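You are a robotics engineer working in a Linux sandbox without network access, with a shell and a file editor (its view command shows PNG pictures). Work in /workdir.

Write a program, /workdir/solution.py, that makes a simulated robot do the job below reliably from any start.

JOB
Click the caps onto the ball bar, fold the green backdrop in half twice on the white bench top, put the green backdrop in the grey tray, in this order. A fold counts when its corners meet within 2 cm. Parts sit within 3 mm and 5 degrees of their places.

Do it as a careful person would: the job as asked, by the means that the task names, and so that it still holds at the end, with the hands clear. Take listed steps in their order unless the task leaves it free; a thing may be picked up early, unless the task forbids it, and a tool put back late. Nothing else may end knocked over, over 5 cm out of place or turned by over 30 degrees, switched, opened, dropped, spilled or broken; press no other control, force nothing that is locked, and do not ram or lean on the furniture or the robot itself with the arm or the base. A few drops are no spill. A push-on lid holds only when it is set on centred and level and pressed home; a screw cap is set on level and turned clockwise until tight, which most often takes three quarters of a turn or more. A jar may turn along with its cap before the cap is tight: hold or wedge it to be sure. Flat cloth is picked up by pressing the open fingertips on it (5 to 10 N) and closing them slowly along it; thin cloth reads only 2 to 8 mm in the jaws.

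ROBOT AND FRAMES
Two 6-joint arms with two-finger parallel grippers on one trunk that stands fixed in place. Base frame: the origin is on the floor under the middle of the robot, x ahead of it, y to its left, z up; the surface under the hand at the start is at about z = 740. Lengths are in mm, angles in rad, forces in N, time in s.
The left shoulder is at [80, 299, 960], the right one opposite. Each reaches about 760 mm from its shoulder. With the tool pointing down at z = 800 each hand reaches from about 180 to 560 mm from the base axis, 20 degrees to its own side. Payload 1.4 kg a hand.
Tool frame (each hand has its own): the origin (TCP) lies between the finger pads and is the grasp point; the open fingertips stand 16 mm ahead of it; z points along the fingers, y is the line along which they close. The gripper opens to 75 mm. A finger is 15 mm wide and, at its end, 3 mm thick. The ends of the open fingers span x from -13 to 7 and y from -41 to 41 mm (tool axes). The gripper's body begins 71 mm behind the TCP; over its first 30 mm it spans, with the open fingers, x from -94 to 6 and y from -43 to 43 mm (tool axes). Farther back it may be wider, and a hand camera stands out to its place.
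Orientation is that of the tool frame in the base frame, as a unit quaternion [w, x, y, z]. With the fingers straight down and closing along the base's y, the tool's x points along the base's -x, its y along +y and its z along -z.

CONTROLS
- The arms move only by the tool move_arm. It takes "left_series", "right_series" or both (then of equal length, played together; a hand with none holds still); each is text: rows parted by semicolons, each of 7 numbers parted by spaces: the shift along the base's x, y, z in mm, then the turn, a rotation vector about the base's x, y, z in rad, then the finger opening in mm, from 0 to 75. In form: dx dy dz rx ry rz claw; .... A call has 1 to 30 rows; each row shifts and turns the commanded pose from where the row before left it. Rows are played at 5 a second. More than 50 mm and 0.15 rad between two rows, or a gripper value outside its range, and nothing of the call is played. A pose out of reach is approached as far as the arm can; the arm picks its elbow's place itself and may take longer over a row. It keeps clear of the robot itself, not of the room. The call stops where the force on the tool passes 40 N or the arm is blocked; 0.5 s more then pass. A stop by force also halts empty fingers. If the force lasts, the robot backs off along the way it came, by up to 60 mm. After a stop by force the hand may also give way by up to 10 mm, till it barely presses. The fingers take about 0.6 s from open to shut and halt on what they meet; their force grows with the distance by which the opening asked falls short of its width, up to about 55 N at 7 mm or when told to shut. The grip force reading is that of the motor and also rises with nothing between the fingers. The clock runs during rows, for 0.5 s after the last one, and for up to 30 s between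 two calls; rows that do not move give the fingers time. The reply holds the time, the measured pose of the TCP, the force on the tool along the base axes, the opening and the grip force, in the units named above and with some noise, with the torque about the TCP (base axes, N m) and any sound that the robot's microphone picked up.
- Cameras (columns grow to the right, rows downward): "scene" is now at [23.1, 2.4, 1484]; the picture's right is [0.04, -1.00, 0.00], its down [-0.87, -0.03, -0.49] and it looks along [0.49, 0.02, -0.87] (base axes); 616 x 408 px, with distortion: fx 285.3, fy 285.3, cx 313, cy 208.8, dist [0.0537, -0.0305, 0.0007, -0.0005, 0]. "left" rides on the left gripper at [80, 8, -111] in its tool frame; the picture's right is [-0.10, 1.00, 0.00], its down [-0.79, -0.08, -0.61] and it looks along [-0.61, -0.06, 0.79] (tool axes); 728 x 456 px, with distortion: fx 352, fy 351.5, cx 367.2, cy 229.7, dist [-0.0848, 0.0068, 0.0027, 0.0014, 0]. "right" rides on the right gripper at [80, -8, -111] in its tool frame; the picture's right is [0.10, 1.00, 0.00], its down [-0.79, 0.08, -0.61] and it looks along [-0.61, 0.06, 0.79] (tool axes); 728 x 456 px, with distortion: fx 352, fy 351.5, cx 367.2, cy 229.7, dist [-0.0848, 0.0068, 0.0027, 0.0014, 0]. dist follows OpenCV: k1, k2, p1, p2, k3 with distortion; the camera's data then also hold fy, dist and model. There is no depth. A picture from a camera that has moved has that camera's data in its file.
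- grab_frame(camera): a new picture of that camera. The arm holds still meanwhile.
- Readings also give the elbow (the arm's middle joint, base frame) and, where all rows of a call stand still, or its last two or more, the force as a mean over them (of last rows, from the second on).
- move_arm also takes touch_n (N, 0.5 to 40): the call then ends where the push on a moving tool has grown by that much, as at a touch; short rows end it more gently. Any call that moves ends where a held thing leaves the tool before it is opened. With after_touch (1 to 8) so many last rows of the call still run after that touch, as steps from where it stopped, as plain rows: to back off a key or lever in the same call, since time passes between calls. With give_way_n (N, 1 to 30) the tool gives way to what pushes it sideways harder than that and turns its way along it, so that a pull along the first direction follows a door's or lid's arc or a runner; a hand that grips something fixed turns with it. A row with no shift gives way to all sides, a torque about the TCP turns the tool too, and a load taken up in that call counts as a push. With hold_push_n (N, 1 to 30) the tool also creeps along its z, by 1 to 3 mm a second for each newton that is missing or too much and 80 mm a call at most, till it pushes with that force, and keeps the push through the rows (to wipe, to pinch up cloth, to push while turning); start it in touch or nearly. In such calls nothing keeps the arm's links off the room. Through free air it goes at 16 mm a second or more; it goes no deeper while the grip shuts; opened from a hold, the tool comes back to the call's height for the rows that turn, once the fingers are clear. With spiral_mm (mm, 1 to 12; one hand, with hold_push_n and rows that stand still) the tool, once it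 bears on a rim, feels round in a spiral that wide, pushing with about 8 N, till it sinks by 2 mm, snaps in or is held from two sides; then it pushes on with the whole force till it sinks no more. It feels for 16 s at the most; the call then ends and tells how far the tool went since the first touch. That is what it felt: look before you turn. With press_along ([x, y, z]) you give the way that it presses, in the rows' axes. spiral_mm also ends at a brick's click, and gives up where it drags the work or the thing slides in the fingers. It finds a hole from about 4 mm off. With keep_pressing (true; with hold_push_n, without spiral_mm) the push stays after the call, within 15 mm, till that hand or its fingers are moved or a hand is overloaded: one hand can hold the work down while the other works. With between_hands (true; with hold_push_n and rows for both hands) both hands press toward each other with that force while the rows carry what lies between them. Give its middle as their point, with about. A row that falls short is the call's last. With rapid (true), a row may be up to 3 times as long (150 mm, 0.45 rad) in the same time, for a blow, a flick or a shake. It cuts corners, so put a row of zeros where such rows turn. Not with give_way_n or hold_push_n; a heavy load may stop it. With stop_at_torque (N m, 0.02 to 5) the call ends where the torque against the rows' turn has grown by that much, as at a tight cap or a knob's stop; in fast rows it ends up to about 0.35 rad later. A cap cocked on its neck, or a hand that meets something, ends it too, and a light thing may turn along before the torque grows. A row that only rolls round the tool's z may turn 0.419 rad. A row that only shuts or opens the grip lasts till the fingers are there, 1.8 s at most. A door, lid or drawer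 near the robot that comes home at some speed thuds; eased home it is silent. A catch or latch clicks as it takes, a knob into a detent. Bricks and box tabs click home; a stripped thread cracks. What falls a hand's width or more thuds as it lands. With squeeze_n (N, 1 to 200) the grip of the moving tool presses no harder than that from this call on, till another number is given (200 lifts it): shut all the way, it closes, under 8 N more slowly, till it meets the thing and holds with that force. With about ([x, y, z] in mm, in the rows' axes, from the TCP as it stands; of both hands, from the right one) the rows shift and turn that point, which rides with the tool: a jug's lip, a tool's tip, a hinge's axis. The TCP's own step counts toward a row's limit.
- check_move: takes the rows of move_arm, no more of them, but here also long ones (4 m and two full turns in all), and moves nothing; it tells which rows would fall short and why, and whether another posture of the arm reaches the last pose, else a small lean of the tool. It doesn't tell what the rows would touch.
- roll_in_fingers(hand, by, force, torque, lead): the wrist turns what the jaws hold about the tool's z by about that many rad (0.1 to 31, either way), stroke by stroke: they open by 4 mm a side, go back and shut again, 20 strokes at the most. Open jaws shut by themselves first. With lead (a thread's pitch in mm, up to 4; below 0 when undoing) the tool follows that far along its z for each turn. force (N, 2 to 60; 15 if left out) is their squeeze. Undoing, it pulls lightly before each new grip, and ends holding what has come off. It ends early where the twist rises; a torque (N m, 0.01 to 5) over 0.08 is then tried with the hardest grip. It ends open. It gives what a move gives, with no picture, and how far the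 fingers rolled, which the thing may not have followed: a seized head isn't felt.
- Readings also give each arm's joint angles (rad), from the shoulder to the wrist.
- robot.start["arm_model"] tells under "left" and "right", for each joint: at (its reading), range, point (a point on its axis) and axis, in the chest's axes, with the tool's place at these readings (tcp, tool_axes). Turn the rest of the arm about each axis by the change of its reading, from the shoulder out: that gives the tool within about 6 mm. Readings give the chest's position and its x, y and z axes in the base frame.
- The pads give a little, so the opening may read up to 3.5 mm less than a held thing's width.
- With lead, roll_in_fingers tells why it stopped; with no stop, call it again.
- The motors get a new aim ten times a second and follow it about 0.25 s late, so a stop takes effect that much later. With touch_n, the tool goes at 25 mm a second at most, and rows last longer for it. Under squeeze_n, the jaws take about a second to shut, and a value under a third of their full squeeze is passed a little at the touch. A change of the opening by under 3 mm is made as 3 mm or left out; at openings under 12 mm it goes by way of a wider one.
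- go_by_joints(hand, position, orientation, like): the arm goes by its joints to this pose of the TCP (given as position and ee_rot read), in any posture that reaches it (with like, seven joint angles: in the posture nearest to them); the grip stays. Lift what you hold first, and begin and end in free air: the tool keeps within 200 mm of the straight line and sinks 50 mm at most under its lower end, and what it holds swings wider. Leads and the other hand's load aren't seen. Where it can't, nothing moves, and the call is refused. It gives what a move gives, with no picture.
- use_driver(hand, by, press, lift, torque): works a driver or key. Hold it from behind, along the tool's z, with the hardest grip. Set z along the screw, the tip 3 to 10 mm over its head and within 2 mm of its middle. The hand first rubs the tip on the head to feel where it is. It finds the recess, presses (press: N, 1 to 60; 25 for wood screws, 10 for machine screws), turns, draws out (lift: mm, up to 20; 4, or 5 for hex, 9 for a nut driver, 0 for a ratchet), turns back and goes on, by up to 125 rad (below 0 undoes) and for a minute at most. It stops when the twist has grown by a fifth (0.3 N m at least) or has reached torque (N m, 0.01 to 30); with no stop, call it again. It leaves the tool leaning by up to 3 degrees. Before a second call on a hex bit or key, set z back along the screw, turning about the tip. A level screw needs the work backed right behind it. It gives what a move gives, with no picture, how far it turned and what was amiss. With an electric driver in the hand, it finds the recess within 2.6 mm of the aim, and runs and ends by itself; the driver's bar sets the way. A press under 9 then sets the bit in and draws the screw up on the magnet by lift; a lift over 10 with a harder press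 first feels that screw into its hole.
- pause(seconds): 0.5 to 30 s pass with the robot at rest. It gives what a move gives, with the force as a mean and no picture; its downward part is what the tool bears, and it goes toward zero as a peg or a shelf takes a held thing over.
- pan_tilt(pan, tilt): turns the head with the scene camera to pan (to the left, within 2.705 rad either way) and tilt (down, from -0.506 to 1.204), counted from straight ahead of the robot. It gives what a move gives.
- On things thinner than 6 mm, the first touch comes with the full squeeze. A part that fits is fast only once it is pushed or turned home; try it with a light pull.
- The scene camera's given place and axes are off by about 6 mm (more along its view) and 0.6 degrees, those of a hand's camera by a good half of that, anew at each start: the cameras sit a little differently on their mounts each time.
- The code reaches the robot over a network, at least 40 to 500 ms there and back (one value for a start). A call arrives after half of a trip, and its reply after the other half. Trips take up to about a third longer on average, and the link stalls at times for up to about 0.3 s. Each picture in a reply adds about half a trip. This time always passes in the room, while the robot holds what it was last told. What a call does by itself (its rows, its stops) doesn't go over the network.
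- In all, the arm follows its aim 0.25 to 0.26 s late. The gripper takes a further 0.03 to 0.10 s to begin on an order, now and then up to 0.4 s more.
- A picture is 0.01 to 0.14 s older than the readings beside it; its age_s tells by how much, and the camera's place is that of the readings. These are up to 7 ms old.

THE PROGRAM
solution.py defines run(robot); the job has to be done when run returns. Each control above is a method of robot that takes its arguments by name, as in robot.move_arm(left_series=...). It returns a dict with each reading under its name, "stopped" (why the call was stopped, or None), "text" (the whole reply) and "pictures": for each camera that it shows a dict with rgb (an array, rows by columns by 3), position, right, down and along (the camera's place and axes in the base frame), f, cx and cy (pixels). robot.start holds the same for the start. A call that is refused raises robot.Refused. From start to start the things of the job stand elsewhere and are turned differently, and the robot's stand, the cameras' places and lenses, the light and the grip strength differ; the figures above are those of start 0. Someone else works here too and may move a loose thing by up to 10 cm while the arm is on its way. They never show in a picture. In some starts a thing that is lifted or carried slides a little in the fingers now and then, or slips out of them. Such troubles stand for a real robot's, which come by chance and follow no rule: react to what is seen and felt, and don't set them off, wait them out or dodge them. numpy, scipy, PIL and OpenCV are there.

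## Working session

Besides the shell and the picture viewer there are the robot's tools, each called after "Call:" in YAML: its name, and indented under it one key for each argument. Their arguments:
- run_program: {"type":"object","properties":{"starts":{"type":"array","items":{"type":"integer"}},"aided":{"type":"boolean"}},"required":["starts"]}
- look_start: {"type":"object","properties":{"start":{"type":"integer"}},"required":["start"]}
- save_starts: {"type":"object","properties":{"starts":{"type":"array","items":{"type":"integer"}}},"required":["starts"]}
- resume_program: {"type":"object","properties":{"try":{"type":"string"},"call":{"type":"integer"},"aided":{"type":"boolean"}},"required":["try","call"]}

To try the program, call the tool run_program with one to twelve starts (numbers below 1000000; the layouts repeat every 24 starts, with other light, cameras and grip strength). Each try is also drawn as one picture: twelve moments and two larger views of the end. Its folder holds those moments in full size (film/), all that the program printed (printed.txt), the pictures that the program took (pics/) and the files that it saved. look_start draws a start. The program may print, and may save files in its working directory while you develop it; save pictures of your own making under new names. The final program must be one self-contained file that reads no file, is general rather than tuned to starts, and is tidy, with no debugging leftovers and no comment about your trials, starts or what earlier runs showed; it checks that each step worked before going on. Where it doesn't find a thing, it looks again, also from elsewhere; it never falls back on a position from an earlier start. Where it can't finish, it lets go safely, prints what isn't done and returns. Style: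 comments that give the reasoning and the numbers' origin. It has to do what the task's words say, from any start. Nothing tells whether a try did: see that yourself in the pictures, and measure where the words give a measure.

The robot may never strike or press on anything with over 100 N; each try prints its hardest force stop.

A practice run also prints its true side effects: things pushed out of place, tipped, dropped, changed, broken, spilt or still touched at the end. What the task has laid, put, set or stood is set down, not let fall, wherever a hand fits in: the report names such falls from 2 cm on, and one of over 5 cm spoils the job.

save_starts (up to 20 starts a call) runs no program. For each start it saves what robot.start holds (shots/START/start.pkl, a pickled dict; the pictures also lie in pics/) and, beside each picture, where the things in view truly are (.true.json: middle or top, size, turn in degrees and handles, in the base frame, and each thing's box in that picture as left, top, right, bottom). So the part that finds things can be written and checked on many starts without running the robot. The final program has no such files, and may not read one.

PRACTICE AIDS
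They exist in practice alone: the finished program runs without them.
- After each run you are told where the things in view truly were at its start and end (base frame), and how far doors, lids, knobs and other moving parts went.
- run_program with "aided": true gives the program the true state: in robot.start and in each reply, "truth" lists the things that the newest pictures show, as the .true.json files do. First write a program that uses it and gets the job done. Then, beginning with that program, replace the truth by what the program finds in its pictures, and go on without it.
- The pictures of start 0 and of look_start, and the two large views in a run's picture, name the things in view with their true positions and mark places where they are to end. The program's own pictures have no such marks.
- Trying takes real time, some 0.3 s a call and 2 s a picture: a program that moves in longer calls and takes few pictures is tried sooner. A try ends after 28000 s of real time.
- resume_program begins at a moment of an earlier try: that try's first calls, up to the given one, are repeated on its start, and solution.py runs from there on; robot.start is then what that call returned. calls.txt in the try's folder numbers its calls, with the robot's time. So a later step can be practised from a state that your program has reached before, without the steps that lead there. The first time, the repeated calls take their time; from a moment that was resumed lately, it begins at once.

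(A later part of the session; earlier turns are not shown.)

View /workdir/v/a.png

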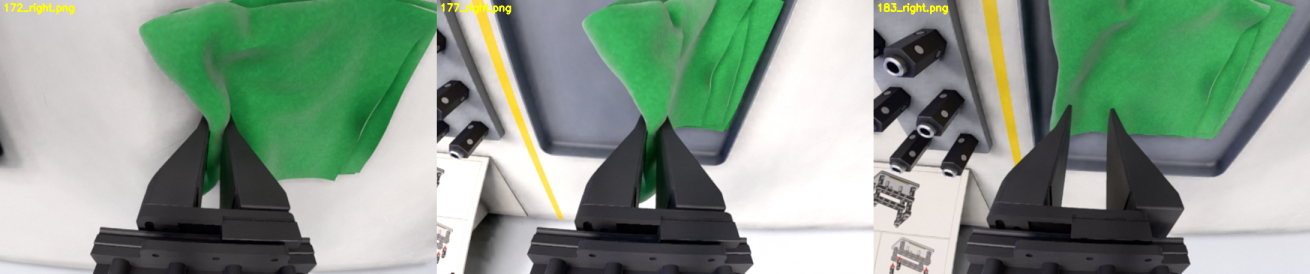

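```bash
cd /workdir && ls && cat src/e_cloth.py
```

```text
__pycache__
b.sh
build.py
cams.pkl
cl.sh
cm.py
cnt
cr.py
crop.py
dev.py
fing.pkl
fitcam.py
fiterr.py
fiterr0.py
fiterr2.py
fitfing.py
fitgeo.py
k0.py
kin.py
l3.sh
lay.py
lg.sh
lib.py
mont.py
p2.sh
pics
pk.sh
plan.py
rc.sh
runs
s2.sh
shots
show.sh
sn.sh
solution.py
src
src_bak_0330
src_bak_0545
start0
t1.py
t10.py
t11.py
t12.py
t13.py
t14.py
t15.py
t16.py
t17.py
t18.py
t19.py
t2.py
t20.py
t21.py
t22.py
t23.py
t24.py
t25.py
t26.py
t27.py
t28.py
t29.py
t3.py
t30.py
t31.py
t32.py
t33.py
t34.py
t35.py
t36.py
t37.py
t38.py
t39.py
t4.py
t40.py
t41.py
t42.py
t43.py
t44.py
t45.py
t5.py
t6.py
t7.py
t8.py
t9.py
tab.py
v
vis.py
x1.py
x10.py
x11.py
x12.py
x13.py
x14.py
x15.py
x16.py
x17.py
x18.py
x19.py
x2.py
x20.py
x21.py
x22.py
x23.py
x24.py
x25.py
x26.py
x27.py
x28.py
x29.py
x3.py
x30.py
x31.py
x32.py
x33.py
x34.py
x35.py
x36.py
x37.py
x38.py
x39.py
x4.py
x40.py
x41.py
x42.py
x43.py
x44.py
x45.py
x46.py
x47.py
x48.py
x49.py
x5.py
x50.py
x51.py
x52.py
x53.py
x54.py
x55.py
x56.py
x57.py
x58.py
x59.py
x6.py
x60.py
x61.py
x62.py
x63.py
x64.py
x65.py
x66.py
x67.py
x7.py
x70.py
x71.py
x8.py
x9.py
xdev.py
xdev2.py
xend.py


# --------------------------------------------------------------------------------------
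# Handling cloth. It is limp, slides easily on the bench but not on itself, and keeps a
# crease wherever it has been pinched; so no pinch is made at a corner that has to lie flat.
# --------------------------------------------------------------------------------------

DEPTH, WIDTH = 308.0, 388.0  # of the open cloth, pulled flat
ONE_LAYER, TWO_LAYERS = 0.8, 2.4  # the jaws read 1.4 to 2 mm on one pinched layer, 3 or more on two
EASY = 10.0  # an ease that is as good as any more
FOLD_HAND = "right"  # makes the second fold, and is the only one that reaches the tray


def on_tips(points, axes, opening=8.0):
    """The pose that has the middle of the fingertips over a point, and their lowest corner at its height."""
    lowest = (grid((-7, 7), (-opening / 2, opening / 2), [16]) @ axes[2]).min()
    return points - np.r_[16 * axes[:2, 2], lowest], axes


def rate_poses(rig, hand, options, opening):
    """For each option, a list of poses, the ease of the hardest of them. A stretched arm
    cannot press evenly, so the last 15 mm of its reach do not count."""
    poses = tuple(np.array([pose[i] for option in options for pose in option]) for i in (0, 1))
    ease = rig.room.ease(hand, shifted(poses, 6 * UP), opening)
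    spare = rig.calibration.motor_angles(hand, poses)[1]
    return np.minimum(np.minimum(ease, spare - 15), EASY).reshape(len(options), -1).min(1)


def easiest(rig, hand, options, opening):
    """The first of the options that is about as easy as any."""
    return options[(rate_poses(rig, hand, options, opening) - 0.1 * np.arange(len(options))).argmax()]


def room_round(room, corners):
    """How far an outline on the bench stays from other things."""
    border = np.linspace(corners, np.roll(corners, -1, 0), 12).reshape(-1, 3)
    return room.distance(raised(border, BENCH_Z + 10)).min()


def press(rig, poses, opening, force, hover=11):
    """Sets the fingertips down at {hand: pose} and leans on them. Gives the poses at the heights reached."""
    rig.lines({hand: [shifted(pose, (hover + z) * UP) for z in (7, 3, 0)] for hand, pose in poses.items()}, 15, opening)
    for hand, pose in poses.items():
        rig.settle(hand, shifted(pose, hover * UP), tries=3)
    rows = {}
    for hand, pose in poses.items():
        arm = rig.arms[hand]
        rows[hand] = [arm.step_to(arm.angles(shifted(pose, share * hover * UP)), opening) for share in (0.65, 0.3, 0)]
        rows[hand] += [arm.step_to(arm.goal, opening, arm.give(-share * force * UP)) for share in (0.5, 1, 1)]
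    rig.play(rows)
    for h, p in poses.items(): P("  press", h, rig.arms[h].pose[0] - p[0], turn_between(p[1], rig.arms[h].pose[1]) / DEG, rig.arms[h].force[2])  #DEV
    return {hand: shifted(pose, (rig.arms[hand].pose[0][2] - pose[0][2]) * UP) for hand, pose in poses.items()}


def lift_off(rig, hands, opening=None):
    """Lets go of the cloth, if an opening is given, and lifts the hands from it."""
    if opening is not None:
        rig.grip({hand: opening for hand in hands}, rows=1)
    rig.lines({hand: [shifted(rig.arms[hand].target, z * UP) for z in (15, 70)] for hand in hands}, 15)


def shut_slowly(rig, hands, opening):
    """Shuts pressed-down fingers 8 mm at a time, so that the cloth between them rises in a ridge."""
    commands = {hand: inverse(hand, *rig.arms[hand].told)[0] for hand in hands}
    for width in [*np.arange(opening - 8, 14, -8), 0]:
        try:
            rig.grip({hand: width for hand in hands}, rows=1)
        except Stopped:  # the ridge giving way feels to the robot as if a held thing had left it
            rig.play({hand: [rig.arms[hand].rows_to(commands[hand], width)] for hand in hands})


def hook_pose(edge, inward, lean, bite, gap, thickness):
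    """The pose with one fingertip `bite` mm in on the cloth, and the other on the bench `gap` mm
    off its edge. It is tilted by the cloth's thickness, and a degree more for the outer finger to scrape."""
    tilt = turn((thickness / (bite + gap) + 1 * DEG) * np.cross(inward, UP))
    axes = tilt @ tool_axes(heading(inward) - np.pi / 2, lean)
    return on_tips(edge + (bite - gap) / 2 * inward - UP, axes, bite + gap)


def hook(rig, pose, inward, opening):
    """Takes all layers at an edge: the inner finger pins them while the outer one scoops them up."""
    arm = rig.arms[FOLD_HAND]
    pose = press(rig, {FOLD_HAND: pose}, opening, 9)[FOLD_HAND]
    widths = [*np.arange(opening - 4, 11, -4), 0, 0]
    for _ in range(3):
        push = arm.give(-9 * UP + inward)
        try:  # the hand follows the shutting fingers, a row ahead as it lags
            rig.play({FOLD_HAND: [arm.step_to(arm.angles(shifted(pose, inward * (opening - max(width - 4, 4)) / 2)), width, push)
                                  for width in widths]})
            break
        except Stopped:
            widths = [0, 0]
    return shifted(pose, inward * (opening - 4) / 2)


def holds_cloth(rig, hands, least=ONE_LAYER):
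    return all(rig.arms[hand].width > least for hand in hands)


def carry(rig, ways, step):
    """Takes the held cloth along {hand: poses}; raises Stopped if it has left a hand."""
    rig.lines(ways, step)
    if not holds_cloth(rig, ways):
        raise Stopped("the cloth has slipped out")


# --------------------------------------------------------------------------------------
# The first fold. Both hands pinch the middles of the two sides and lift; the halves then
# hang together with their corners met, and are laid down trailing away from the robot.
# --------------------------------------------------------------------------------------

PINCH_OPENING, PINCH_INSET = 40.0, 14.0
PINCH_TILTS = np.array([0, 6, 12]) * DEG  # fingers tilted inward reach farther
# The fingertips' way, as (distance beyond the fold's final line, height, forward lean): up till
# the cloth hangs free beyond its final end, then down a ramp that draws the end into its place.
DRAPE = [(169, 154, 22), (199, 174, 26), (189, 154, 26), (114, 109, 22), (40, 28, 25), (15, 8, 35)]


def side_pinch(hand, corners, tilt):
    yaw = frame_of(corners)[2]
    spot = from_frame([*corners[0 if hand == "left" else 1][:2], yaw], [DEPTH / 2 + 2, -SIDE[hand] * PINCH_INSET, CLOTH_Z])
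    return on_tips(spot, tool_axes(yaw - SIDE[hand] * np.pi / 2, tilt), PINCH_OPENING)


def drape_poses(hand, fold, span, tilt, way=DRAPE):
    """`fold` is the frame at the middle of the fold's final line."""
    return [on_tips(from_frame(fold, [x, SIDE[hand] * span / 2, CLOTH_Z + z]),
                    tool_axes(fold[2] - SIDE[hand] * np.pi / 2, tilt, SIDE[hand] * lean * DEG), 0) for x, z, lean in way]


def draw_spots(corners):
    """Where each hand presses to draw the open cloth nearer."""
    frame = frame_of(corners)
    return {hand: from_frame(frame, [22 - size_of(corners)[0] / 2, 140 * s, CLOTH_Z]) for hand, s in SIDE.items()}


def plan_pinch(rig, corners):
    """Where the open cloth should lie to be pinched (None if it can stay), and each hand's tilt."""
    room, frame = rig.room, frame_of(corners)
    moves = [(pull, pull * slant, share) for pull in np.arange(25, 151, 12.5) for slant in (-0.3, 0, 0.3) for share in (0, 0.5, 1)]
    places = [from_frame(frame + [-pull, aside, -share * np.clip(frame[2], -pull / 300, pull / 300)], in_frame(frame, corners))
              for pull, aside, share in moves]
    least = min(room_round(room, corners), 15)
    places = [corners] + [place for place in places if room_round(room, place) >= least
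                          and room.inside_bench(np.array(list(draw_spots(place).values()))).min() > 12]
    ratings = {hand: rate_poses(rig, hand, [[side_pinch(hand, place, tilt)] for place in places for tilt in PINCH_TILTS],
                                PINCH_OPENING).reshape(len(places), -1) - 10 * PINCH_TILTS for hand in SIDE}
    effort = np.array([np.linalg.norm(place - corners, axis=1).max() for place in places])
    best = (np.min([r.max(1) for r in ratings.values()], 0) - 0.01 * effort - 2.5 * (effort > 0)).argmax()
    P("  pinch plan", frame / [1, 1, DEG], frame_of(places[best]) / [1, 1, DEG], *[r[i] for i in {0, best} for r in ratings.values()])  #DEV
    return places[best] if best else None, {hand: PINCH_TILTS[ratings[hand][best].argmax()] for hand in SIDE}


def draw_near(rig, corners, place):
    """Slides the open cloth to a place under two shut hands; pulled by its near edge, it stays flat."""
    ways = {}
    for hand, s in SIDE.items():
        ways[hand] = easiest(rig, hand, [[on_tips(draw_spots(c)[hand], tool_axes(frame_of(c)[2] - s * yaw * DEG, lean * DEG))
                                          for c in (corners, place)] for lean in (0, 15) for yaw in (45, 90, 0)], 0)
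        rig.travel(hand, shifted(ways[hand][0], 60 * UP), 0)
    if not all(lies_at(rig.look(hand), corners) for hand in SIDE):
        return
    pressed = press(rig, {hand: way[0] for hand, way in ways.items()}, 0, 6)
    rows = {hand: [] for hand in SIDE}
    for share in [*np.linspace(0, 1, int(np.abs(place - corners).max() / 5) + 2), 1]:
        for hand, arm in rig.arms.items():
            pose = shifted(blend(*ways[hand], share), pressed[hand][0] - ways[hand][0][0])
            rows[hand].append(arm.step_to(arm.angles(pose), 0, arm.give(-6 * UP)))
    rig.play(rows)
    lift_off(rig, SIDE)


def plan_strip(rig, corners, span, tilts):
    """The frame at the middle of the first fold's line that suits both folds best."""
    room, middle = rig.room, frame_of(corners)
    folds = grid(np.arange(270, 440, 12), middle[1] + np.arange(-90, 91, 15), np.arange(-16, 9, 4) * DEG)
    strips = [rectangle([*from_frame(fold, [DEPTH / 4, 0, 0])[:2], fold[2]], DEPTH / 2, WIDTH) for fold in folds]
    free = np.array([min(room_round(room, strip) - 15, room.inside_bench(strip).min()) for strip in strips])
    some = np.argsort(-np.minimum(free, 18) + 0.01 * np.abs(folds[:, 0] - 330))[:300]
    ratings = [rate_poses(rig, hand, [drape_poses(hand, folds[k], span, tilts[hand], DRAPE[1::4]) for k in some], 0) for hand in SIDE]
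    ratings.append(rate_poses(rig, FOLD_HAND, [second_fold_poses(room, strips[k])[0] for k in some], 20))
    ratings.append(np.minimum(free[some] / 1.8, EASY))
    cost = 0.01 * np.abs(folds[some, 1] - middle[1]) + 0.005 * np.abs(folds[some, 0] - 330) + 2 * np.abs(folds[some, 2])
    best = (np.min(ratings, 0) + 0.2 * np.sum(ratings, 0) - cost).argmax()
    P("  strip plan", folds[some[best]] / [1, 1, DEG], np.array(ratings)[:, best], len(some))  #DEV
    return folds[some[best]]


def fold_once(rig, corners):
    calibration = rig.calibration
    place, tilts = plan_pinch(rig, corners)
    if place is not None:
        return draw_near(rig, corners, place)
    for hand in SIDE:
        rig.travel(hand, shifted(side_pinch(hand, corners, tilts[hand]), 70 * UP), PINCH_OPENING)
    views = [rig.look(hand) for hand in SIDE]
    seen = [calibration.see_cloth(view) for view in views]
    corners = raised(calibration.cloth)
    P("  hover", seen, [getattr(v, "cloth_fit", 0) for v in views], [lies_at(v, corners) for v in views], off(rig, corners))  #DEV
    if not (any(seen) and all(lies_at(view, corners) for view in views)):
        return  # it has been moved
    poses = {hand: side_pinch(hand, corners, tilts[hand]) for hand in SIDE}
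    press(rig, poses, PINCH_OPENING, 11, hover=9)
    if not all(lies_at(rig.look(hand), corners) for hand in SIDE):
        return lift_off(rig, SIDE)
    shut_slowly(rig, SIDE, PINCH_OPENING)
    tips = [arm.pose[0] + 16 * arm.pose[1][:, 2] for arm in rig.arms.values()]
    span = np.linalg.norm(tips[0] - tips[1]) - 2
    st(rig, "  pinched")  #DEV
    if not holds_cloth(rig, SIDE):
        return lift_off(rig, SIDE, PINCH_OPENING)
    carry(rig, {hand: [shifted(rig.arms[hand].target, 30 * UP)] for hand in SIDE}, 15)
    fold = plan_strip(rig, corners, span, tilts)
    ways = {hand: drape_poses(hand, fold, span, tilts[hand]) for hand in SIDE}
    carry(rig, {hand: way[:2] for hand, way in ways.items()}, 20)
    rig.note(rig.robot.pause(seconds=1))  # for the swinging to die down
    st(rig, "  hang")  #DEV
    for part, step in ((slice(2, 4), 10), (slice(4, 5), 20), (slice(5, 6), 10)):
        carry(rig, {hand: way[part] for hand, way in ways.items()}, step)
    rig.grip({hand: 30 for hand in SIDE}, rows=1)
    rig.lines({hand: [shifted(way[-1], z * UP - 25 * level(fold[2])) for z in (25, 90)] for hand, way in ways.items()})


# --------------------------------------------------------------------------------------
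# The second fold. One hand takes the strip's right end and lays it onto the left end.
# --------------------------------------------------------------------------------------

END_BITE, END_GAP = 43.0, 8.0
END_INSET = 68.0  # from the far edge; nearer to the corners, the crease would bend them up
END_LEAN = -12 * DEG  # leaning back, the broad part of the fingers clamps the ridge
SLIDE = 130.0  # by how much the strip follows the hand as its end is lifted
# The fold forms where the hanging end meets the bench when it swings over, and does not roll
# on after that. This height of the fingertips then puts the fold in the strip's middle.
TURN_HEIGHT = 170.0
# The fingertips' way from there, as (distance past their final place, height, lean, lean to the left).
LAY = [(-125, TURN_HEIGHT - 25, 5, 0), (-30, 45, 10, 10), (5, 14, 10, 10)]


def far_frame(corners, k):
    """The frame at a far corner of an outline, with the far side along its y."""
    return np.r_[corners[k][:2], heading(corners[3] - corners[2]) - np.pi / 2]


def end_hook(corners):
    frame = far_frame(corners, 2)
    edge = corners[2] + END_INSET * unit(corners[1] - corners[2])
    return hook_pose(edge, level(frame[2] + np.pi / 2), END_LEAN, END_BITE, END_GAP, 1.7)


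def lay_poses(end):
    """`end` is the far_frame at the strip's left end."""
    return [on_tips(from_frame(end, [-END_INSET, y - END_BITE, CLOTH_Z + z]), tool_axes(end[2], lean * DEG, side * DEG))
            for y, z, lean, side in LAY]


def second_fold_poses(room, strip, share=1.0):
    """The hardest poses of the second fold, and the strip's slide, if the hand draws it a further
    share of the way toward the tray. The fold stays 45 mm off the rim, to leave room for a finger."""
    gap = in_frame(room.tray, (strip[[0, 3]] + strip[[1, 2]]) / 2)[:, 1].min() - TRAY_HALF[1]
    slide = SLIDE + share * np.clip(gap - SLIDE - 45, 0, 100)
    return [end_hook(strip), lay_poses(far_frame(strip - slide * unit(strip[3] - strip[2]), 3))[-1]], slide


def look_at_sides(rig, corners, doubt, sides):
    """The outline as the folding hand's camera sees it, or else the scene camera; None unless these sides show."""
    for camera in (FOLD_HAND, "scene"):
        view = rig.look(camera)
        found, seen = fit_outline(view, corners, doubt)
        P("  sides", camera, seen, (found - corners)[:, :2].ravel(), off(rig, found))  #DEV
        if sides <= seen:
            return found
    return None


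def fold_again(rig, corners):
    arm, opening = rig.arms[FOLD_HAND], END_BITE + END_GAP
    rig.travel(FOLD_HAND, shifted(end_hook(corners), 80 * UP), opening)
    corners = look_at_sides(rig, corners, 20, {RIGHT, FAR})
    if corners is None:
        return
    yaw = far_frame(corners, 2)[2]
    left = level(yaw + np.pi / 2)
    pose = hook(rig, end_hook(corners), left, opening)
    rig.line(FOLD_HAND, shifted(pose, 30 * UP))
    st(rig, "  hooked", ["right"])  #DEV
    if not holds_cloth(rig, [FOLD_HAND], TWO_LAYERS):
        rig.line(FOLD_HAND, shifted(pose, 8 * UP))
        return lift_off(rig, [FOLD_HAND], opening)
    tips = raised(pose[0] + 16 * pose[1][:, 2])
    options, slides = zip(*(second_fold_poses(rig.room, corners, share) for share in np.linspace(0, 1, 5)))
    slide = slides[(rate_poses(rig, FOLD_HAND, options, 20) - 0.1 * np.arange(5)).argmax()]
    aside = (slide - SLIDE) * left
    carry(rig, {FOLD_HAND: [on_tips(spot + z * UP, tool_axes(yaw, lean * DEG))
                            for spot, z, lean in ((tips, 120, 5), (tips - aside, 220, 13))]}, 25)
    tips = tips - aside
    carry(rig, {FOLD_HAND: [on_tips(tips + TURN_HEIGHT * UP, tool_axes(yaw, 5 * DEG))]}, 20)
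    flat = corners - slide * left  # only the strip's left end still lies flat
    flat[1:3] = flat[[0, 3]] - 150 * left
    flat = look_at_sides(rig, flat, 45, {LEFT, FAR})
    if flat is None:
        raise Stopped("the strip's other end is not to be seen")
    end = far_frame(flat, 3)
    x, y, _ = in_frame(end, tips)
    P("  turn", slide, x + END_INSET, y, (end[2] - yaw) / DEG)  #DEV
    way = lay_poses(end)
    carry(rig, {FOLD_HAND: [on_tips(from_frame(end, [-END_INSET, y, CLOTH_Z + TURN_HEIGHT]), tool_axes(end[2], 5 * DEG)), *way]}, 12)
    rig.grip({FOLD_HAND: 24}, rows=1)
    left = level(end[2] + np.pi / 2)
    rig.line(FOLD_HAND, *(shifted(way[-1], z * UP + y * left) for y, z in ((8, 10), (30, 25), (40, 90))), step=8)
    meet(rig, "  laid")  #DEV
    flat[1:3] = flat[[0, 3]] - WIDTH / 2 * left
    smooth_end(rig, flat)


def smooth_end(rig, corners):
    """Strokes the packet's open end flat: one finger pins it, and the other sweeps toward the corners."""
    arm = rig.arms[FOLD_HAND]

    def poses(lean):
        end = far_frame(corners, 3)
        left = level(end[2] + np.pi / 2)
        axes = turn(3 * DEG * np.cross(left, UP)) @ tool_axes(end[2], lean)  # the sweeping finger rides a little higher
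        pin = on_tips(from_frame(end, [-25, -78, CLOTH_Z + 5]), axes)
        return [shifted(pin, axes[:, 1] * width / 2) for width in (4, OPEN)]

    leans = np.arange(0, 42, 3) * DEG
    lean = leans[(rate_poses(rig, FOLD_HAND, [poses(lean) for lean in leans], OPEN) - leans).argmax()]
    rig.line(FOLD_HAND, shifted(poses(lean)[0], 80 * UP), opening=0)
    corners = look_at_sides(rig, corners, 30, {LEFT, FAR})
    if corners is None:
        return
    shut, spread = poses(lean)
    sink = press(rig, {FOLD_HAND: shut}, 0, 5)[FOLD_HAND][0] - shut[0]
    push = arm.give(-5 * UP)
    rig.play({FOLD_HAND: [arm.step_to(arm.angles(shifted(blend(shut, spread, (width - 4) / (OPEN - 4)), sink)), width, push)
                          for width in (*np.arange(12, OPEN, 5), OPEN - 1)]})
    lift_off(rig, [FOLD_HAND])
    meet(rig, "  swept")  #DEV


# --------------------------------------------------------------------------------------
# Into the tray. The packet is drawn over the rim by its second fold, about half lifted:
# hanging free it would fall open, and drawn flat it would take the light tray along.
# --------------------------------------------------------------------------------------

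FOLD_BITE, FOLD_GAP, FOLD_LEAN = 34.0, 12.0, 5 * DEG
STOW = [(162, 90), (92, 110), (12, 100), (-48, 40), (-90, 10)]  # the fingertips' y in the tray's frame, and height


def track_tray(rig, view):
    """Notes where a view shows the tray. True if it does."""
    room = rig.room
    # Until it has been seen, the tray is sought at the other end of the work place from the bar.
    found = find_tray(view, from_frame(room.frame, [30, -630, 0]) if room.tray is None else room.tray)
    P("  tray", view.camera, found is not None and found / [1, 1, DEG], view.tray_fit)  #DEV
    room.tray = room.tray if found is None else found
    return found is not None


def in_tray(room, corners):
    return (np.abs(in_frame(room.tray, corners)[:, :2]) < TRAY_HALF).all()


def fold_hook(room, corners):
    middle = (corners[1] + corners[2]) / 2
    floor = TRAY_FLOOR - BENCH_Z if in_tray(room, middle[None]) else 0
    return hook_pose(middle + floor * UP, level(frame_of(corners)[2] + np.pi / 2), FOLD_LEAN, FOLD_BITE, FOLD_GAP, 3.5)


def stow(rig, corners):
    room, opening = rig.room, FOLD_BITE + FOLD_GAP
    rig.travel(FOLD_HAND, shifted(fold_hook(room, corners), 80 * UP), opening)
    corners = look_at_sides(rig, corners, 20, {RIGHT})
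    if corners is None:
        return
    yaw = frame_of(corners)[2]
    pose = hook(rig, fold_hook(room, corners), level(yaw + np.pi / 2), opening)
    rig.line(FOLD_HAND, shifted(pose, 12 * UP))
    st(rig, "  hooked", ["right"])  #DEV
    if not holds_cloth(rig, [FOLD_HAND], TWO_LAYERS):
        return lift_off(rig, [FOLD_HAND], opening)
    x, y, _ = in_frame(room.tray, pose[0])
    if y > TRAY_HALF[1]:
        carry(rig, {FOLD_HAND: [shifted(pose, 80 * UP - min(40, y - TRAY_HALF[1]) * level(yaw + np.pi / 2))]}, 15)
        track_tray(rig, rig.look(FOLD_HAND))
        x, y, _ = in_frame(room.tray, rig.arms[FOLD_HAND].target[0])

    def way(lane, lean):  # the packet trails into the lane that it is drawn along
        return [on_tips(from_frame(room.tray, [lane + (x - lane) * np.clip((along - 92) / max(y - 92, 1), 0, 1), along, CLOTH_Z + z]),
                        tool_axes(room.tray[2], lean * DEG)) for along, z in STOW if along < y or z == 10]

    lanes = sorted((-30, -15, 0, 15, 30), key=lambda lane: abs(lane - x / 2))
    poses = easiest(rig, FOLD_HAND, [way(lane, lean) for lean in (5, 15, 25, 35) for lane in lanes], 26)
    P("  stow", x, y, in_frame(room.tray, poses[-1][0]), poses[-1][1][:, 2], rate_poses(rig, FOLD_HAND, [poses], 26))  #DEV
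    carry(rig, {FOLD_HAND: poses}, 15)
    lift_off(rig, [FOLD_HAND], 26)
    meet(rig, "  stowed")  #DEV


# --------------------------------------------------------------------------------------
# The cloth's part of the job
# --------------------------------------------------------------------------------------

def survey_cloth(rig):
    """Finds the tray and the cloth with the scene camera: the view, the cloth's outline and how well it is filled."""
    rig.go_home(*SIDE)
    for pan, tilt in HEAD_TURNS:
        rig.turn_head(pan, tilt)
        view = rig.look("scene")
        track_bar(rig, view)
        found = find_cloth(view, rig.room.inside_bench)
        if (track_tray(rig, view) or rig.room.tray is not None) and found is not None:
            return view, fit_outline(view, found[0], 12)[0], found[1]
    raise Failure("the backdrop or the tray was not found")


def count_folds(corners, fill):
    """How often the cloth is folded in half, going by its outline; None if it has some other shape."""
    for folds, size in enumerate([(DEPTH, WIDTH), (DEPTH / 2, WIDTH), (DEPTH / 2, WIDTH / 2)]):
        if fill > 0.8 and np.abs(size_of(corners) - size).max() < 35:
            return folds
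    return None


def calibrate_on_cloth(rig):
    """Calibrates the right arm, and ties it to the left one, on the open cloth's corners."""
    for hand, count in (("left", 3), ("right", 7)):
        target = from_frame(frame_of(raised(rig.calibration.cloth)), [-30, 90 * SIDE[hand], CLOTH_Z])
        done = calibrate(rig, hand, target, lambda view: seecloth(rig, view), count, (270, 340), 1.6)
        rig.go_home(hand)
        if not done:
            return False
    return True


def fold_and_stow(rig):
    calibrated = False
    for _ in range(14):
        try:
            view, corners, fill = survey_cloth(rig)
            folds = count_folds(corners, fill)
            P("survey", rig.reply["time"], folds, frame_of(corners) / [1, 1, DEG], size_of(corners), round(fill, 2)); meet(rig, "  true")  #DEV
            dump(rig, f"state{_}.pkl", calibrated=calibrated)  #DEV
            if folds == 0:
                rig.calibration.set_landmark("cloth", corners[:, :2], 6.0)
                rig.calibration.see_cloth(view)
                calibrated = calibrated or calibrate_on_cloth(rig)
                if calibrated:
                    fold_once(rig, raised(rig.calibration.cloth))
            elif folds == 1:
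                fold_again(rig, corners)
            elif folds == 2 and in_tray(rig.room, corners):
                return
            elif folds == 2:
                stow(rig, corners)
            else:
                raise Failure("the backdrop is rumpled")
        except Stopped as stop:
            P("STOPPED", stop)  #DEV
            raise Failure(str(stop))
    raise Failure("the backdrop would not fold")
```

```bash
cd /workdir && cat xdev2.py && cat x70.py && cat x71.py && cat xend.py && cat b.sh && cat l3.sh && cat cl.sh && cat pk.sh
```

```text
#DEV helpers appended to experiments
import pickle,sys,time
np.set_printoptions(precision=1,suppress=True,linewidth=190)
_f=None
def P(*a):
    global _f
    if _f is None:_f=open('log.txt','w')
    print(*a,file=_f,flush=True)
def T(rig,name): return [t for t in (getattr(rig,'truth',None) or []) if t['name']==name]
def dump(rig,name='state.pkl',**more):
    pickle.dump((rig.calibration.__dict__,{h:{k:v for k,v in a.__dict__.items() if k!='calibration'} for h,a in rig.arms.items()},more),open(name,'wb'));pickle.dump({k:v for k,v in rig.room.__dict__.items() if k!='calibration'},open(name+'.room','wb'))
def restore(robot,path):
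    rig=Rig(robot);d=pickle.load(open(path,'rb'));rig.calibration.__dict__.update(d[0])
    for h in SIDE:rig.arms[h].__dict__.update(d[1][h])
    rig.room.__dict__.update(pickle.load(open(path+'.room','rb')))
    rig.note(robot.start);rig.more=d[2];return rig
def cloth(rig):
    c=T(rig,'green backdrop');return np.array(c[0]['own_corners']) if c else None
def st(rig,tag,hands=SIDE):
    P(tag,'t',rig.reply['time'],*[f"{h[0]} e{(rig.arms[h].pose[0]-rig.arms[h].target[0]).round()} w{rig.arms[h].width}" for h in hands])
def off(rig,corners):
    C=cloth(rig)
    if C is None:return ''
    d=corners[:,None,:2]-C[:,:2];k=np.linalg.norm(d,axis=2).argmin(1);return [d[i,k[i]].round().astype(int).tolist() if np.linalg.norm(d[i,k[i]])<40 else '' for i in range(4)]
def meet(rig,tag):
    C=cloth(rig)
    if C is None:return
    D=np.linalg.norm(C[:,None]-C,axis=-1);top=T(rig,'green backdrop')[0]['top_z']
    if D.max()<120:P(tag,C[0].astype(int).tolist(),[(C[k]-C[0]).astype(int).tolist() for k in(1,2,3)],'MAX',int(D.max()),'top',top)
    elif D[0,3]<120:P(tag,C[:2,:2].astype(int).tolist(),(C[3]-C[0]).astype(int).tolist(),(C[2]-C[1]).astype(int).tolist(),'top',top)
    else:P(tag,C[:,:2].astype(int).tolist(),'top',top)
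def seecloth(rig,view):
    k=rig.calibration.see_cloth(view);rig.seen=getattr(rig,'seen',[])+[(view.camera[0],k,round(float(getattr(view,'cloth_fit',(0,0))[1])))];return k
def capst(rig,tag):pass
_note=Rig.note
KNOWN=('stops so far','time','left_','right_','chest','head pan','truth')
def note(self,reply):
    _note(self,reply);self.truth=reply.get('truth') or getattr(self,'truth',None)
    extra=[l[:160] for l in reply['text'].splitlines() if not l.startswith(KNOWN) and 'joints allow' not in l]
    if extra and extra!=['taken']:P('  REPLY',reply['time'],extra)
    return reply
Rig.note=note
_look=Rig.look
def look(self,camera):
    v=_look(self,camera);self.truth=v.truth or getattr(self,'truth',None);self.views=[];return v
Rig.look=look
def variant(L):
    import os
    n=int(open('/workdir/cnt').read()) if os.path.exists('/workdir/cnt') else 0
    open('/workdir/cnt','w').write(str(n+1));P('VARIANT',n,L[n%len(L)]);return L[n%len(L)]
def watch(rig,h,target,yaw,lean,side,dist,off=20):
    axes=tool_axes(yaw*DEG,lean*DEG,side*DEG);m=rig.calibration.mount[h][0];ray=np.array([-np.sin(off*DEG),-0.05*SIDE[h],np.cos(off*DEG)])
    rig.travel(h,(np.asarray(target,float)-axes@(m+dist*ray),axes),75)
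def run(robot):
    rig=Rig(robot);get_bearings(rig)
    try:fold_and_stow(rig)
    finally:P(getattr(rig,'seen',0))
def run(robot):
    inset,bite,lean=variant([(77,52,-10),(77,62,0),(55,45,-10)])
    rig=restore(robot,'/workdir/runs/129_start0/state2.pkl');room=rig.room;h='right'
    view,corners,fill=survey_cloth(rig);opening=bite+10
    def hp(c):return hook_pose(c[2]+inset*unit(c[1]-c[2]),level(frame_of(c)[2]+np.pi/2),lean*DEG,bite,10,3.5)
    rig.travel(h,shifted(hp(corners),80*UP),opening);corners=look_at_sides(rig,corners,20,{RIGHT});yaw=frame_of(corners)[2]
    pose=hook(rig,hp(corners),level(yaw+np.pi/2),opening);rig.line(h,shifted(pose,12*UP));rig.look(h);meet(rig,rig.arms[h].width)
    x,y,_=in_frame(room.tray,pose[0]);lane=77-inset+15
    for k,(along,z) in enumerate([(y-40,80)]+STOW):
        rig.line(h,on_tips(from_frame(room.tray,[lane+(x-lane)*np.clip((along-92)/(y-92),0,1),along+(k==5)*(bite-34)/2,741+z]),tool_axes(room.tray[2],5*DEG)),step=15)
        if k==3:rig.look(h)
        if k>=2:meet(rig,(int(along),z))
    lift_off(rig,[h],26);rig.look(h);meet(rig,'end')
_run=run
def run(robot):
    import traceback
    try:_run(robot)
    except Exception as e:P('EXC',repr(e)[:200],[f'{f.name}:{f.line[:70]}' for f in traceback.extract_tb(e.__traceback__)[1:3]])
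#!/bin/bash
cd /workdir; rm -f cnt; python3 build.py xdev2.py $@ xend.py
#!/bin/bash
# l3.sh NRUNS K [regex] [cols scale]: logs and last K right-hand pictures of the last NRUNS runs
R=$(ls -d runs/* | tail -$1)
for d in $R; do echo "== ${d#runs/}"; W=${W:-170} ./cl.sh ${d#runs/} "${3:-.}"; done
[ $2 -gt 0 ] && python3 mont.py v/a.png ${4:-$2} ${5:-0.6} $(for d in $R; do ls $d/pics/*${CAM:-right}.png | sort -t/ -k4 -n | tail -$2; done)
#!/bin/bash
# cl.sh run [regex]: compact log
grep -E "${2:-.}" runs/$1/log.txt | grep -vE "  (half|over t|at t|laid t|inspect|above|grip)|'taken'" | sed -E 's/np.float(64|32)//g; s/array//g; s/ +/ /g;s/([0-9]\.[0-9])[0-9]{3,}/\1/g; s/([0-9])\.0?([], ])/\1\2/g' | cut -c1-${W:-200}
#!/bin/bash
# pk.sh K cols scale [pattern]: compact log + montage of the last K pictures of the newest run
d=$(ls -d runs/* | tail -1); W=${W:-230} ./cl.sh ${d#runs/}
python3 mont.py v/a.png ${2:-4} ${3:-0.5} $(ls $d/pics/*.png | grep -E "${4:-.}" | sort -t/ -k4 -n | tail -$1)
```

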